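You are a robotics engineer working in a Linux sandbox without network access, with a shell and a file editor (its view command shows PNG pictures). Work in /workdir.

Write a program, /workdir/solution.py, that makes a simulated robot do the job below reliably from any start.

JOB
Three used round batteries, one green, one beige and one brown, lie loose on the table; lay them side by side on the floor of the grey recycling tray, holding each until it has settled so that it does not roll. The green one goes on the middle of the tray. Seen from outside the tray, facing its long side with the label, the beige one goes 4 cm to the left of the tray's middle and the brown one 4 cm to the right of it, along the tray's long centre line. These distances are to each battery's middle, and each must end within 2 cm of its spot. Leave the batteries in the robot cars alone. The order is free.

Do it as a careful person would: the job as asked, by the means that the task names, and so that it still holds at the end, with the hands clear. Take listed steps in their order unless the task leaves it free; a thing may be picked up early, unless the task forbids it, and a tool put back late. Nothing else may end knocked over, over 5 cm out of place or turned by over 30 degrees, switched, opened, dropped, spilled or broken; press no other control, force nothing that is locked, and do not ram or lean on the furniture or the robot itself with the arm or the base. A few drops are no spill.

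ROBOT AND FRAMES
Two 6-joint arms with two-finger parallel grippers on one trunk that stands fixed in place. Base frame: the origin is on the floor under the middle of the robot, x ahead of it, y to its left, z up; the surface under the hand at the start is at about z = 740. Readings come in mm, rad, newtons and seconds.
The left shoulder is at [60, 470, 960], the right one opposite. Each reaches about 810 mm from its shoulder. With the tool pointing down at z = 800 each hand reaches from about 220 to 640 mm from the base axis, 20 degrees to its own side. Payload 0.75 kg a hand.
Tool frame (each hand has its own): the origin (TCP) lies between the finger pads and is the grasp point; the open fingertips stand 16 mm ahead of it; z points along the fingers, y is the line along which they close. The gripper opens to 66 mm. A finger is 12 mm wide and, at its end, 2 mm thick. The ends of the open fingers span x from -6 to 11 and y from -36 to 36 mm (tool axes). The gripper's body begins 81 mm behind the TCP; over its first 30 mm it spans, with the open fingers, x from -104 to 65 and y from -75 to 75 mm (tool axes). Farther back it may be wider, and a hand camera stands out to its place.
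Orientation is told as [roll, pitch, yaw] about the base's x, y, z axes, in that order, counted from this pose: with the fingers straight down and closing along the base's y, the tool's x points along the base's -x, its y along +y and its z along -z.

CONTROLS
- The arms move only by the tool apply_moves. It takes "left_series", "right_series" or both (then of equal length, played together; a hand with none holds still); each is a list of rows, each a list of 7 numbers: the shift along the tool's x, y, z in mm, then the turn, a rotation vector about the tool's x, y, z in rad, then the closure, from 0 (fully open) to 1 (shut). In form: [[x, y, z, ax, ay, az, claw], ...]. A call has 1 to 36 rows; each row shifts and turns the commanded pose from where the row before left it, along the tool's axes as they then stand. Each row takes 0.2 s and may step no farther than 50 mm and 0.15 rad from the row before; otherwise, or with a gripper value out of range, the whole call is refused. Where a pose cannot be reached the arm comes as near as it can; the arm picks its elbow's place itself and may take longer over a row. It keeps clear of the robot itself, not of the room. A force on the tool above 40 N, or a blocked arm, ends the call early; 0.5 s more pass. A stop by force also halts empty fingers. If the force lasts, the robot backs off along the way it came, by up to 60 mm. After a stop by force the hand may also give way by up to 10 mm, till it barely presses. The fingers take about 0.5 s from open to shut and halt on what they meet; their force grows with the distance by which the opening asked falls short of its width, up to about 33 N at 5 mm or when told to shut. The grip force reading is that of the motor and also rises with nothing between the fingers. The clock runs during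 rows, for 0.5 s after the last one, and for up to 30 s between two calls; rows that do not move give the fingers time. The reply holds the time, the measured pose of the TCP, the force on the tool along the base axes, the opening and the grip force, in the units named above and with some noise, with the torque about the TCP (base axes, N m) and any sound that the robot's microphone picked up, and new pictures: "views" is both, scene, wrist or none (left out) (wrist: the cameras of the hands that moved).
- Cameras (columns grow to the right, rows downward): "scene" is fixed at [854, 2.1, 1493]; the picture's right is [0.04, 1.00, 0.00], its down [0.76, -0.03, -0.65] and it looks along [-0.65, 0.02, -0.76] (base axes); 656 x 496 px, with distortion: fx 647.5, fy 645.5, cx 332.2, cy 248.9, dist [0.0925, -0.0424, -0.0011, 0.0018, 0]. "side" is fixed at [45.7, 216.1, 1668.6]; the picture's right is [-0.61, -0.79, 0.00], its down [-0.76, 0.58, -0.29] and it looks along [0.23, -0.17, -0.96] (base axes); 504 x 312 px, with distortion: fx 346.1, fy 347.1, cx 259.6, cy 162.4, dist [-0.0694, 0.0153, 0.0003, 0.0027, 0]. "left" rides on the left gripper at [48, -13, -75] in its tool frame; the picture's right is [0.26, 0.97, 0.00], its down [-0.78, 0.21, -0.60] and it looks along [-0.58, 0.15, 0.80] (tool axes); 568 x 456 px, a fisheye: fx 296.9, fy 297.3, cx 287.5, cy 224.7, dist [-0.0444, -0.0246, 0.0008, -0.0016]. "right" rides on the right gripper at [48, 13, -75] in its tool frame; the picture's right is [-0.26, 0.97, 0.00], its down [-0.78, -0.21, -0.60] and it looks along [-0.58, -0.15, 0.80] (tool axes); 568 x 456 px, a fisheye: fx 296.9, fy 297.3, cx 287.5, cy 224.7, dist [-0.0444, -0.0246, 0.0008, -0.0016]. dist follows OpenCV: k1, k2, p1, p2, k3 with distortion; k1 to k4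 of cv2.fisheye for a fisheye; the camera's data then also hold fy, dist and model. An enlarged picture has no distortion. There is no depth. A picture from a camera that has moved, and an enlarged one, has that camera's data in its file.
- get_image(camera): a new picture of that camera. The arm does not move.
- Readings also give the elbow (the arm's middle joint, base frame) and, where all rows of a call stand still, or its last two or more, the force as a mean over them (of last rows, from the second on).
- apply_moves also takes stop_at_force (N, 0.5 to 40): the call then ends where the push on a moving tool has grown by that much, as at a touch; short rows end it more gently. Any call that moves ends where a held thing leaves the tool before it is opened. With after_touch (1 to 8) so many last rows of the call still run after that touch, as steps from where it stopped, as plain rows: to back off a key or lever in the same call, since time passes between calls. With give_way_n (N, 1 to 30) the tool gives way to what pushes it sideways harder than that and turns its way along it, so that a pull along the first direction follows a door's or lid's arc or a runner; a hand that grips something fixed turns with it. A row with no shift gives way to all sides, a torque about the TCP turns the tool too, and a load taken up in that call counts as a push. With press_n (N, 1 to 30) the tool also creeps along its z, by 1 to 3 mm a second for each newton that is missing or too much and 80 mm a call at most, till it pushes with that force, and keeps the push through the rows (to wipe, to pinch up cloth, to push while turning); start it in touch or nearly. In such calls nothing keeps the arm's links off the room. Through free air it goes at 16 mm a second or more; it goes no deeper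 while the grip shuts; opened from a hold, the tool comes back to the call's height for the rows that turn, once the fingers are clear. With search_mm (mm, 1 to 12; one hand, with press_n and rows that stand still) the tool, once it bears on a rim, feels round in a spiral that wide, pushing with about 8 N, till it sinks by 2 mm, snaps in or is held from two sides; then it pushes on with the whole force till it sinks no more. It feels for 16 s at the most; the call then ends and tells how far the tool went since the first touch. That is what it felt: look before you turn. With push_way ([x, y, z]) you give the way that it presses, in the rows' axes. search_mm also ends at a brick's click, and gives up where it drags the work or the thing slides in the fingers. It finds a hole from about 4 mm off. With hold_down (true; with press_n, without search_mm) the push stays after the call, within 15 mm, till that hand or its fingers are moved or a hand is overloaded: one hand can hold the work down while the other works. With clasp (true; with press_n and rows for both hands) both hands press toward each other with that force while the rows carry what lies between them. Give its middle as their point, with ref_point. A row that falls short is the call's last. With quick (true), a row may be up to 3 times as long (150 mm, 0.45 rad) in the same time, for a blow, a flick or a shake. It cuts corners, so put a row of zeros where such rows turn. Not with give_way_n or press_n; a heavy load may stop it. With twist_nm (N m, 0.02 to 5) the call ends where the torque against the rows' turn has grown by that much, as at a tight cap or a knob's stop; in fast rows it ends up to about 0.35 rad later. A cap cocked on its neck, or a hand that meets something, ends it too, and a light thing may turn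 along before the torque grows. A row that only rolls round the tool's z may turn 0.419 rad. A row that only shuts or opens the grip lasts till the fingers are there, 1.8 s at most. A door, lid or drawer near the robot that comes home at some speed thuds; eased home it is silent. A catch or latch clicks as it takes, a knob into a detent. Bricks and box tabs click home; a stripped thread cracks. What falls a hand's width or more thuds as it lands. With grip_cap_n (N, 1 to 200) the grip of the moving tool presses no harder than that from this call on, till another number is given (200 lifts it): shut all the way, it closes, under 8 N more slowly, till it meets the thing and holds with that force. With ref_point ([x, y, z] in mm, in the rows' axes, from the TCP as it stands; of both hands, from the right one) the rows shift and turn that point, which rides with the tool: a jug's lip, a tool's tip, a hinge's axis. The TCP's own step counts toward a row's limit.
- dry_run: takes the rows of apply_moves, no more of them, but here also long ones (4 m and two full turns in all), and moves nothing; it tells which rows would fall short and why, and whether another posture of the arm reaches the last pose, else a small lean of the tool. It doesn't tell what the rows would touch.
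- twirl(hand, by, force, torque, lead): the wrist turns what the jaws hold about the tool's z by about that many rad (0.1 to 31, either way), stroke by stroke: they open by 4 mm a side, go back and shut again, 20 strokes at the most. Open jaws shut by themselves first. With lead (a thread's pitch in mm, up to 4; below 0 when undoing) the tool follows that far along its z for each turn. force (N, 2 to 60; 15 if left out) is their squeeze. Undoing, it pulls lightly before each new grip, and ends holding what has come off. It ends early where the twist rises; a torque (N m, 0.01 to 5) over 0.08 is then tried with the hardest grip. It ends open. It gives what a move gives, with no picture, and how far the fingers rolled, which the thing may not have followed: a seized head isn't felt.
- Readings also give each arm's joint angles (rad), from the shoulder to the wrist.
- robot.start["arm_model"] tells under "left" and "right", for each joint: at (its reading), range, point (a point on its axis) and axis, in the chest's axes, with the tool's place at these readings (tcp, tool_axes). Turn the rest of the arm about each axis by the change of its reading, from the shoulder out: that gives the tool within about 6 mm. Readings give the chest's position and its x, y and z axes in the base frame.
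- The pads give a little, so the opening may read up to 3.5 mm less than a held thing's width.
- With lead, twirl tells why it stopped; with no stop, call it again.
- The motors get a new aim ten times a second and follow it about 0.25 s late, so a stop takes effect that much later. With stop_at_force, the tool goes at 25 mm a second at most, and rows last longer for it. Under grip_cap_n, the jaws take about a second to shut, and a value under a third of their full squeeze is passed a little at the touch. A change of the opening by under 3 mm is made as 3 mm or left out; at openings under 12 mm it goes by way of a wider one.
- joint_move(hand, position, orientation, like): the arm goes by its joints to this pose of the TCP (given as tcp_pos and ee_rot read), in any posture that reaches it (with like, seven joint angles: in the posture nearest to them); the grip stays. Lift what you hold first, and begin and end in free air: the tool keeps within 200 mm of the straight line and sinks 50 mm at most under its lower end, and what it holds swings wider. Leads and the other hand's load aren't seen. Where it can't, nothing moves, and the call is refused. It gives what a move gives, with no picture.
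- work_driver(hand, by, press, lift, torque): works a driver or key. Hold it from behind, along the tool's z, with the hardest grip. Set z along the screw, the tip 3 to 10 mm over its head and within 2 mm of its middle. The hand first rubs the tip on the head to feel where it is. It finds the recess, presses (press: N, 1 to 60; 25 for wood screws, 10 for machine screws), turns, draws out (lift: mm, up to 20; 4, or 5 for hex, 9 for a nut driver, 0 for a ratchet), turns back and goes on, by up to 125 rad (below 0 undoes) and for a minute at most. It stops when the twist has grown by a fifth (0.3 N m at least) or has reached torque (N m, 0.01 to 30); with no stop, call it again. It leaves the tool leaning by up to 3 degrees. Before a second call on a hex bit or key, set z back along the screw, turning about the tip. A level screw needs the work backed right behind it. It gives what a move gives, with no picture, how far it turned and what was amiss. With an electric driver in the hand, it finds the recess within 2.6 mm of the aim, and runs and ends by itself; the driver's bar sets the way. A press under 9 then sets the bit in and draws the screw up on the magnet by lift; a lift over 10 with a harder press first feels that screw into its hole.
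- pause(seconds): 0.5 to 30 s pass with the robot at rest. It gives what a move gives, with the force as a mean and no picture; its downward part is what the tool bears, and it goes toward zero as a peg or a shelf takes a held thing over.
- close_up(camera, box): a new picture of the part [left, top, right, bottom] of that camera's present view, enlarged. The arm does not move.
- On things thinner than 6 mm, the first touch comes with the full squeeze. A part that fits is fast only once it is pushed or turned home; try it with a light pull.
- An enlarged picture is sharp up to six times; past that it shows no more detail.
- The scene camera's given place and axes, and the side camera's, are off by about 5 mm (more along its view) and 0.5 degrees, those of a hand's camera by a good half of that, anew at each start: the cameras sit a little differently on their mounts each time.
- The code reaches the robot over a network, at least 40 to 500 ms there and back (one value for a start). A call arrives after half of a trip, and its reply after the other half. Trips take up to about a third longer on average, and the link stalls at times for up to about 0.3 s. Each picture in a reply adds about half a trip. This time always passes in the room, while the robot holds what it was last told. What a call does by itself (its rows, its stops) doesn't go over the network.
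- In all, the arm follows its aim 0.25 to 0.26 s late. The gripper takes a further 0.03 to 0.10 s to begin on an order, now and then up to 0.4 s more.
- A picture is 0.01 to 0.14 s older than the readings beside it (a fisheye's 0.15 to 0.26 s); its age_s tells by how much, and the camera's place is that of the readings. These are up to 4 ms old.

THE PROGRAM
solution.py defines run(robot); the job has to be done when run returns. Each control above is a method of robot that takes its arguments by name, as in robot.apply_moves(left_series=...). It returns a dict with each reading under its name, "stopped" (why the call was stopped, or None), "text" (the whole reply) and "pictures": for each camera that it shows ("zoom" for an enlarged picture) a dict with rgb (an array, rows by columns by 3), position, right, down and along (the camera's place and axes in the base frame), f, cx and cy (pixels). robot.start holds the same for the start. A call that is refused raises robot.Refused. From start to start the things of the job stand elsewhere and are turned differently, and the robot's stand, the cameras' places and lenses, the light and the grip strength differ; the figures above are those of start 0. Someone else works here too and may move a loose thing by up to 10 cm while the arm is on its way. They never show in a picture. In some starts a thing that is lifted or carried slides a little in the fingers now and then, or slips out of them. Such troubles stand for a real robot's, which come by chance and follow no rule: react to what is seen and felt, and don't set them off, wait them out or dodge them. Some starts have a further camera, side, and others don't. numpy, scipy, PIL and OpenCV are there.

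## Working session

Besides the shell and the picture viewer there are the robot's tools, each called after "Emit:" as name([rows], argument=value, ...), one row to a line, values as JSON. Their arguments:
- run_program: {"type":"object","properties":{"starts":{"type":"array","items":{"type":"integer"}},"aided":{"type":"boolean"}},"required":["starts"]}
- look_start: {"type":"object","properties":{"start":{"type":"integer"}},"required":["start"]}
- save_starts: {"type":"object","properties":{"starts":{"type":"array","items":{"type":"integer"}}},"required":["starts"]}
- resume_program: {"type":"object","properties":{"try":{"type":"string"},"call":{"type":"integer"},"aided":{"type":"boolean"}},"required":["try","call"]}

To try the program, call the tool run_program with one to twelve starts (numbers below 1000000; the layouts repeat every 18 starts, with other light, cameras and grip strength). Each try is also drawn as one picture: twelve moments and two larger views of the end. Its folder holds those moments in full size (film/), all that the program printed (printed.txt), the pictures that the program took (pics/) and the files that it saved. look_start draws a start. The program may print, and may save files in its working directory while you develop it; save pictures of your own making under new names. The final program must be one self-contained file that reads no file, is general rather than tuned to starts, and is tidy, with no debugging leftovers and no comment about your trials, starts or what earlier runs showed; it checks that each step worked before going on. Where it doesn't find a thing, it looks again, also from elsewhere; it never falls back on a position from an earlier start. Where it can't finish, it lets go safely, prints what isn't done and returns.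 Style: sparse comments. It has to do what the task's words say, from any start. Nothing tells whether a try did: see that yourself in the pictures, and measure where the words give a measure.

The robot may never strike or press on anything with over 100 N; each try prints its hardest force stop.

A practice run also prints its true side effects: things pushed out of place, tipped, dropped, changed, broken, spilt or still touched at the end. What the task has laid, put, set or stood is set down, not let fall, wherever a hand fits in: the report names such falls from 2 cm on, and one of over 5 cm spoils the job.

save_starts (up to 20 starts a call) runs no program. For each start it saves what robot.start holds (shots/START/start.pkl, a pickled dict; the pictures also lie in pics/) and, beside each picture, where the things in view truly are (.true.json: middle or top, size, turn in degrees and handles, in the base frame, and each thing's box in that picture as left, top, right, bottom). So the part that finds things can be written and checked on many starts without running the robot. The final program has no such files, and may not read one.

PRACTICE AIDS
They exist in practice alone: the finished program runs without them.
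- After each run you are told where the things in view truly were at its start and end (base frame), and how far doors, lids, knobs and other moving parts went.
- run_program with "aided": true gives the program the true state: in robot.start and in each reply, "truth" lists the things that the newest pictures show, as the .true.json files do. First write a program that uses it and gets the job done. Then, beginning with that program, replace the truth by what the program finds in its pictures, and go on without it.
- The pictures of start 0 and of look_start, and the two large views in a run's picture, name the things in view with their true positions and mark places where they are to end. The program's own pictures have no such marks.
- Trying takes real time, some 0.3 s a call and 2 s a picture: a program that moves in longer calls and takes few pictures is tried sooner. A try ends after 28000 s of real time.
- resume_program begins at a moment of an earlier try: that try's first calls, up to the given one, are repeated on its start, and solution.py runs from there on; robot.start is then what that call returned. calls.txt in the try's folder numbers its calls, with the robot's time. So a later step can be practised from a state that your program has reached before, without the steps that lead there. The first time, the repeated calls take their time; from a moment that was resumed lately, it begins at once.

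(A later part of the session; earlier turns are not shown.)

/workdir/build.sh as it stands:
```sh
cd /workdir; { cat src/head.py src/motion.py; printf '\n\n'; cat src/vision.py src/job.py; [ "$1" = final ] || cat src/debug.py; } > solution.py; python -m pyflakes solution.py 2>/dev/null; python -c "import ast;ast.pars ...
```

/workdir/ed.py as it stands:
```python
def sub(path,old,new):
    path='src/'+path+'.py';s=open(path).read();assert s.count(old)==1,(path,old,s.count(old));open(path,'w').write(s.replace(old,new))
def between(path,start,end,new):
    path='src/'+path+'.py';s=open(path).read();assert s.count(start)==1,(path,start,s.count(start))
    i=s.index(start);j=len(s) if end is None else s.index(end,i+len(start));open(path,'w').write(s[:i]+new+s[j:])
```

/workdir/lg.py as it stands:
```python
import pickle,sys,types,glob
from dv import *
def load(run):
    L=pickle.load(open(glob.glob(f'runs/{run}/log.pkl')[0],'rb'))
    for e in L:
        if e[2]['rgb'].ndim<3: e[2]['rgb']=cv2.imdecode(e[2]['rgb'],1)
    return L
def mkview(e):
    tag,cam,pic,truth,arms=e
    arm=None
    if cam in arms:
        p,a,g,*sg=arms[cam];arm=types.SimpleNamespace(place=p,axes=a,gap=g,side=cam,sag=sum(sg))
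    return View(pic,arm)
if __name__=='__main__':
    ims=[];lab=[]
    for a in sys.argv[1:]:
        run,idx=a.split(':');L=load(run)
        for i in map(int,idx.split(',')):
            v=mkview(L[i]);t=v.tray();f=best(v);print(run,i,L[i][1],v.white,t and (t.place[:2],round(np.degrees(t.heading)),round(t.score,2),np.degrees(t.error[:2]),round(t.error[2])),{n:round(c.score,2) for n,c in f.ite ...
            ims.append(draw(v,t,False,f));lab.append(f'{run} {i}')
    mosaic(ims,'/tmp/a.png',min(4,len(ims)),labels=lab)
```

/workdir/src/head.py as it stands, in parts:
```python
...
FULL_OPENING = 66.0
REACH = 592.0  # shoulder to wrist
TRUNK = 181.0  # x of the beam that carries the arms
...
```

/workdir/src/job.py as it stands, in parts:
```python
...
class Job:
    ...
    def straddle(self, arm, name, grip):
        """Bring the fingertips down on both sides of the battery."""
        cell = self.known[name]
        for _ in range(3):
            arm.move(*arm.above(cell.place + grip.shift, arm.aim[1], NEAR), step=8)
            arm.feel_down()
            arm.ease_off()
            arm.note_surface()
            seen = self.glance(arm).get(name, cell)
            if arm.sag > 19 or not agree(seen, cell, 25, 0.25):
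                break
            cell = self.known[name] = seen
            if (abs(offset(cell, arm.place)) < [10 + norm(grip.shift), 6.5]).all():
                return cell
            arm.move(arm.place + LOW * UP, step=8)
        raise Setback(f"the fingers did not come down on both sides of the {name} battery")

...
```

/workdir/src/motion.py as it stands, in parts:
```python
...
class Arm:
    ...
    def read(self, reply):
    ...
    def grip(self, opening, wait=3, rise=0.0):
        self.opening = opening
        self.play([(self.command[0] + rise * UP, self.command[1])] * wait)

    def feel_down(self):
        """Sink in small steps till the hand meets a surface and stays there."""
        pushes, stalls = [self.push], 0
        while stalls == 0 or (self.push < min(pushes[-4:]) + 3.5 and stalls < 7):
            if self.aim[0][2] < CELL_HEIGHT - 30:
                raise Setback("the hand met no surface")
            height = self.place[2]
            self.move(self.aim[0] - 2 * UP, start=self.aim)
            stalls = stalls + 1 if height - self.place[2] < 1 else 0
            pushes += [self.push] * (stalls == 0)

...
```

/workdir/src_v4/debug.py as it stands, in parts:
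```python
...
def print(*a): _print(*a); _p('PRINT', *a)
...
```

```bash
cd /workdir && export OMP_NUM_THREADS=1 OPENBLAS_NUM_THREADS=1; awk -F'[][]' '$2>=179 && $2<=256' runs/026_start211/debug.txt | cut -c1-200; echo; awk -F'[][]' '$2>=242 && $2<=380' runs/026_start207/debug.txt | cut -c1-200 | grep -v survey; python lg.py 026_start211:30,31,32,43
```

```text
[179] survey {'tray': '[379.6  65.2] 129d s0.77', 'brown': '[512.8 -19.3] 90d s0.85', 'beige': '[410.9  37.6] -140d s0.98', 'green': '[381.9  56.6] -141d s0.86'} {'green', 'beige'}
[179] PLAN ('brown', 'right', 7.6, -24, array([24. , -5.7]), 91, array([ 17.2, -17. ]), 38, None, 0.0, array([0., 0.]), 34, 0.0)
[187]   #27 at [508.5 -38.2 818.7] err [ 0.  -0.6 -1.2] gap 66 sag 0.0 {'brown': '[515.2 -13.2] 89d s0.85 off[-25.1   6.1]'} {'green', 'beige'}
[187]   #28 at [508.5 -38.2 818.7] err [ 0.  -0.6 -1.2] gap 66 sag 0.0 {'brown': '[515.2 -13. ] 89d s0.86 off[-25.3   6.2]'} {'green', 'beige'}
[190]   #29 at [516.3 -13.3 776.8] err [ 1.1 -0.3 -2.2] gap 34 sag 0.0 {'brown': '[517.5 -14.1] 88d s0.76 off[0.7 1.1]'} {'green', 'beige'}
[190]   #30 at [516.3 -13.3 776.8] err [ 1.1 -0.3 -2.2] gap 34 sag 0.0 {'brown': '[517.3 -14.7] 88d s0.77 off[1.4 1. ]'} {'green', 'beige'}
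[190]   GRIP 0.0 [0. 0.] 34 0.0 room 53.2
[198]   touch [520.6 -14.5 761.2] gap 34.3 5 68.9/7 68.9/9 69.1/10 69.2/9 69.2/10
[201]   eased [521.2 -14.2 763.4] 2 69.3/0 71.4/1
[201]   #31 at [521.2 -14.2 763.4] err [0. 0. 0.] gap 34 sag 10.3 {'brown': '[515.3 -25.5] 88d s0.65 off[11.5 -5.4]'} {'green', 'beige'}
[207]   touch [515.7 -26.2 771. ] gap 33.8 2 79.4/-8 79.0/3
[210]   eased [516.  -26.1 771.8] 3 79.1/0 79.3/-2 79.8/-2
[210]   #32 at [516.  -26.1 771.8] err [0. 0. 0.] gap 34 sag 18.8 {'brown': '[513.1 -35.5] 88d s0.90 off[ 9.5 -2.6]'} {'green', 'beige'}
[212]   shut [517.  -25.8 773.2] gap 0.0
[214] PRINT Setback: the fingers did not close on the brown battery
[220] survey {'tray': '[379.6  65.2] 129d s0.77', 'brown': '[513.1 -35.5] 88d s0.90', 'beige': '[410.9  37.6] -140d s0.98', 'green': '[381.9  56.6] -141d s0.86'} {'green', 'beige'}
[220] PLAN ('brown', 'right', 6.4, -24, array([23.9, -3.6]), 89, array([ 17.2, -17. ]), 38, None, 0.0, array([0., 0.]), 34, 0.0)
[227]   #35 at [510.4 -53.7 818.8] err [ 0.1  0.  -1.3] gap 66 sag 0.0 {'brown': '[522.2  -8.4] 91d s0.89 off[-45.1  12.3]'} {'green', 'beige'}
[227]   #36 at [510.4 -53.7 818.8] err [ 0.1  0.  -1.3] gap 66 sag 0.0 {'brown': '[522.1  -8.3] 91d s0.88 off[-45.2  12.3]'} {'green', 'beige'}
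[227] PRINT Setback: the brown battery needs another approach
[234] survey {'tray': '[379.6  65.2] 129d s0.77', 'brown': '[522.1  -8.3] 91d s0.88', 'beige': '[410.9  37.6] -140d s0.98', 'green': '[381.9  56.6] -141d s0.86'} {'green', 'beige'}
[234] PLAN ('brown', 'right', 15.0, -27, array([27.1, -5.2]), 92, array([ 16.9, -21.1]), 39, None, 0.0, array([  3.2, -12. ]), 28, 6.0)
[242]   #39 at [521.7 -40.6 817.4] err [ 0.3  0.1 -1.5] gap 66 sag 0.0 {'brown': '[521.8 -10.1] 91d s0.86 off[-30.5   0.8]'} {'green', 'beige'}
[242]   #40 at [521.7 -40.6 817.4] err [ 0.3  0.1 -1.5] gap 66 sag 0.0 {'brown': '[521.8 -10.3] 91d s0.85 off[-30.3   0.9]'} {'green', 'beige'}
[245]   #41 at [526.1 -22.8 777.8] err [ 0.9 -0.6 -1.2] gap 28 sag 0.0 {'brown': '[523.5 -13.1] 88d s0.46 off[-9.6 -3. ]'} {'green', 'beige'}
[245]   #42 at [526.1 -22.8 777.8] err [ 0.9 -0.6 -1.2] gap 28 sag 0.0 {'brown': '[523.5 -13.5] 88d s0.48 off[-9.2 -3. ]'} {'green', 'beige'}
[245]   GRIP 0.0 [  3.3 -11.9] 28 6.0 room 69.3
[251]   touch [527.6 -25.7 760.8] gap 28.1 3 68.6/5 68.6/7 68.8/9
[254]   eased [527.1 -25.3 761.6] 3 69.0/0 69.2/-2 69.6/-2
[254]   #43 at [527.1 -25.3 761.6] err [0. 0. 0.] gap 28 sag 9.0 {'brown': '[522.8 -19.1] 90d s0.53 off[-6.2 -4.3]'} {'green', 'beige'}
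[256]   shut [527.4 -25.2 761.9] gap 13.0

[242]   eased [282.6 -19.9 745.9] 3 54.2/2 54.3/-1 54.9/-1
[242]   #27 at [282.6 -19.9 745.9] err [0. 0. 0.] gap 34 sag -3.2 {'brown': '[285.  -21.9] 93d s0.71 off[2.2 2.3]'} {'beige'}
[245]   shut [283.  -20.9 746.3] gap 12.7
[253]   #28 tray [360.1 128.7] 107d s0.72 [-2.1  0.6  0.1]
[270]   touch [349.1 164.1 751. ] gap 12.9 9 65.1/5 62.7/5 60.9/6 60.5/8 60.0/10
[273]   eased [349.8 163.1 752.2] 1 61.2/1
[284]   #29 tray [359.8 128.2] 107d s0.80 [-1.3  0.7  2.5]
[284]   #29 at [345.8 166.8 833.5] err [-1.7  0.2 -2.3] gap 66 sag -3.2 {'brown': '[358.2 157.8] -164d s0.97 off[  9.3 -12.2]', 'beige': '[376.4  88.7] -163d s0.89 off[  5.8 -83.7]'} {'beige'}
[284]   #30 tray [359.9 128.5] 107d s0.80 [-1.2  0.7  2.5]
[284]   #30 at [345.8 166.8 833.5] err [-1.7  0.2 -2.3] gap 66 sag -3.2 {'brown': '[358.1 157.9] -163d s0.97 off[  9.2 -12.1]', 'beige': '[376.7  89.1] -163d s0.88 off[  6.9 -83.4]'} {'beige'}
[294] PLAN ('brown', 'left', 0.1, 0, array([ 0., -0.]), 17, array([ 0., -0.]), 17, None, 0.0, array([0., 0.]), 34, 0.0)
[303]   #33 tray [359.5 127.9] 107d s0.82 [-1.3  0.5  5.8]
[303]   #33 at [357.6 156.  825.6] err [-0.5 -1.9  1.6] gap 66 sag 0.0 {'brown': '[357.6 157.6] -163d s0.96 off[0.5 1.6]', 'beige': '[375.9  88.7] -163d s0.90 off[ -2.  -69.7]'} {'beige'}
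[303]   #34 tray [359.5 127.9] 107d s0.81 [-1.3  0.5  5.8]
[303]   #34 at [357.6 156.  825.6] err [-0.5 -1.9  1.6] gap 66 sag 0.0 {'brown': '[357.6 157.6] -163d s0.96 off[0.4 1.5]', 'beige': '[375.7  88.7] -163d s0.89 off[ -2.  -69.6]'} {'beige'}
[312]   #35 at [356.6 157.9 778.9] err [-1.   0.3 -0.1] gap 34 sag 0.0 {'brown': '[355.9 158.2] -163d s0.97 off[-0.6  0.5]', 'beige': '[372.8  91.8] -163d s0.89 off[ -3.3 -68. ]'} {'beige'}
[312]   #36 at [356.6 157.9 778.9] err [-1.   0.3 -0.1] gap 34 sag 0.0 {'brown': '[355.8 158.1] -163d s0.98 off[-0.7  0.4]', 'beige': '[372.9  91.9] -163d s0.87 off[ -3.2 -67.9]'} {'beige'}
[312]   GRIP 0.0 [0. 0.] 34 0.0 room 19.0
[327]   touch [354.1 159.2 749.9] gap 33.5 9 64.4/6 61.8/6 60.0/6 59.0/9 58.9/12
[332]   eased [354.  158.8 750.5] 3 59.1/1 59.3/-2 59.5/-3
[332]   #37 at [354.  158.8 750.5] err [0. 0. 0.] gap 34 sag 1.3 {'brown': '[355.5 157.4] -163d s0.68 off[ 1.1 -1.7]'} {'beige'}
[334]   shut [354.5 158.4 750.9] gap 12.9
[338]   #38 tray [361.  126.1] 107d s0.74 [-3.3  0.5  2.8]
[358]   touch [346.4 163.8 750.7] gap 12.9 11 63.8/5 62.0/5 60.3/6 59.8/8 59.7/11
[367]   eased [346.4 162.9 751.3] 5 60.0/-4 60.1/-4 60.3/-5
[378]   #39 tray [360.8 126.5] 107d s0.81 [-1.8  0.3  5.9]
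[378]   #39 at [346.2 163.1 839.6] err [-2.3 -1.  -0.7] gap 66 sag 1.3 {'brown': '[352.3 156.3] -163d s0.98 off[ 3.9 -8.3]', 'beige': '[377.6  87.1] -163d s0.87 off[  8.  -81.9]'} {'beige', 'brown'}
[378]   #40 tray [361.  126.5] 107d s0.82 [-1.9  0.1  6.3]
[378]   #40 at [346.2 163.1 839.6] err [-2.3 -1.  -0.7] gap 66 sag 1.3 {'brown': '[352.5 156.4] -164d s0.98 off[ 4.1 -8.3]', 'beige': '[377.9  87.3] -163d s0.87 off[  8.  -81.8]'} {'beige', 'brown'}
026_start211 30 right [172.  165.  157.3] None {'brown': np.float64(0.77)}
026_start211 31 right [166.4 159.6 152.1] None {'brown': np.float64(0.65)}
026_start211 32 right [155.7 149.3 142.3] None {'brown': np.float64(0.9)}
026_start211 43 right [167.8 160.9 153.4] None {'brown': np.float64(0.53)}
```

View /tmp/a.png

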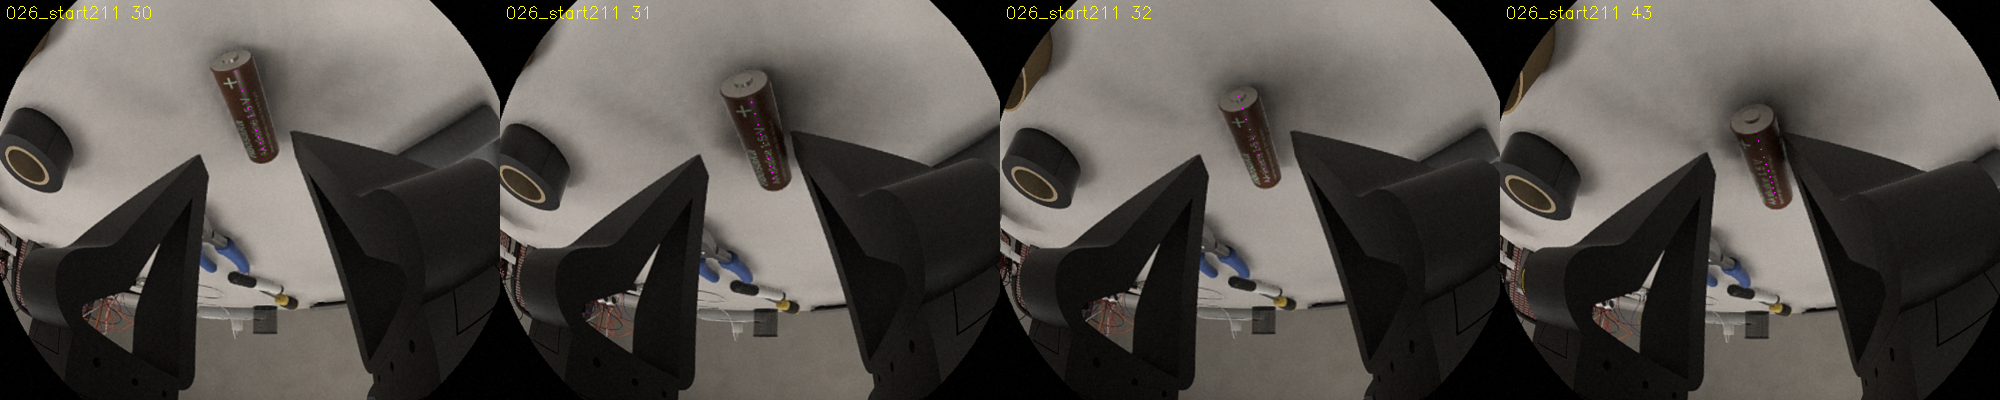

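```bash
cd /workdir && python - <<'EOF'
import glob,re,numpy as np
allv=[]
for f in sorted(glob.glob('runs/02[3-6]*/debug.txt')):
    free=[];short=[];last=[]
    for m in re.finditer(r'touch \[(.*?)\] gap ([\d.]+) (\d+) (.*)',open(f).read()):
        r=[tuple(map(float,x.split('/'))) for x in m[4].split()]
        free+=[b[1] for a,b in zip(r,r[1:]) if a[0]-b[0]>1.5]
        last.append(r[-1][1])
        if int(m[3])<=4 or min(x[1] for x in r)<3: short.append((m[2],m[4]))
    allv+=free
    print(f[5:17],'free %.0f..%.0f'%(min(free),max(free)),'end %.0f..%.0f'%(min(last),max(last)),short)
EOF
```

```text
023_start118 free 4..7 end 8..12 []
023_start123 free 5..8 end 9..17 []
023_start126 free 4..6 end 7..11 []
023_start128 free 5..7 end 7..14 []
023_start131 free 4..7 end 8..13 []
023_start136 free 4..8 end 8..12 []
024_start127 free 3..7 end 8..12 []
024_start129 free 5..7 end 8..11 []
024_start130 free 4..6 end 8..11 []
024_start132 free 5..8 end 8..14 []
024_start133 free 4..7 end 7..15 []
024_start135 free 4..10 end 8..14 []
024_start137 free 5..7 end 8..11 []
024_start138 free 4..7 end 8..13 []
024_start139 free 5..6 end 2..11 [('34.0', '70.9/6 69.2/6 68.9/8 68.9/10'), ('34.0', '79.2/-8 78.2/2')]
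024_start140 free 5..7 end 8..12 []
024_start142 free 4..8 end 9..29 []
024_start143 free 5..9 end 8..16 []
025_start133 free 4..8 end 8..17 []
025_start135 free 5..9 end 8..18 [('33.5', '74.9/8 74.8/9 74.7/11 74.6/14')]
025_start138 free 4..10 end 7..15 []
025_start15/ free 5..7 end 9..21 []
026_start200 free 4..6 end 8..12 []
026_start201 free 4..8 end 8..23 []
026_start202 free 4..7 end 9..13 []
026_start203 free 5..7 end 8..15 []
026_start204 free 4..9 end 8..21 []
026_start205 free 4..8 end 7..15 []
026_start206 free 5..7 end 9..17 []
026_start207 free 4..7 end 8..17 []
026_start208 free 4..7 end 10..16 []
026_start209 free 5..8 end 8..11 []
026_start210 free 5..8 end 9..14 []
026_start211 free 5..8 end 3..13 [('33.8', '79.4/-8 79.0/3'), ('28.1', '68.6/5 68.6/7 68.8/9')]
```

```bash
cd /workdir && python - <<'EOF'
from ed import *
sub('motion','''        """Sink in small steps till the hand meets a surface and stays there."""
''','''        """Sink in small steps till the hand stalls and the push grows past what the joints' friction explains."""
''')
sub('motion','self.push < min(pushes[-4:]) + 3.5','self.push < max(min(pushes[-4:]), FRICTION) + 3.5')
sub('head','''REACH = 592.0''','''FRICTION = 4.5  # the least push that is read while a hand sinks through free air
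REACH = 592.0''')
sub('job','[10 + norm(grip.shift), 6.5]','[max(13, 10 + norm(grip.shift)), 6.5]')
EOF
sh build.sh
```

```text
(no output)
```

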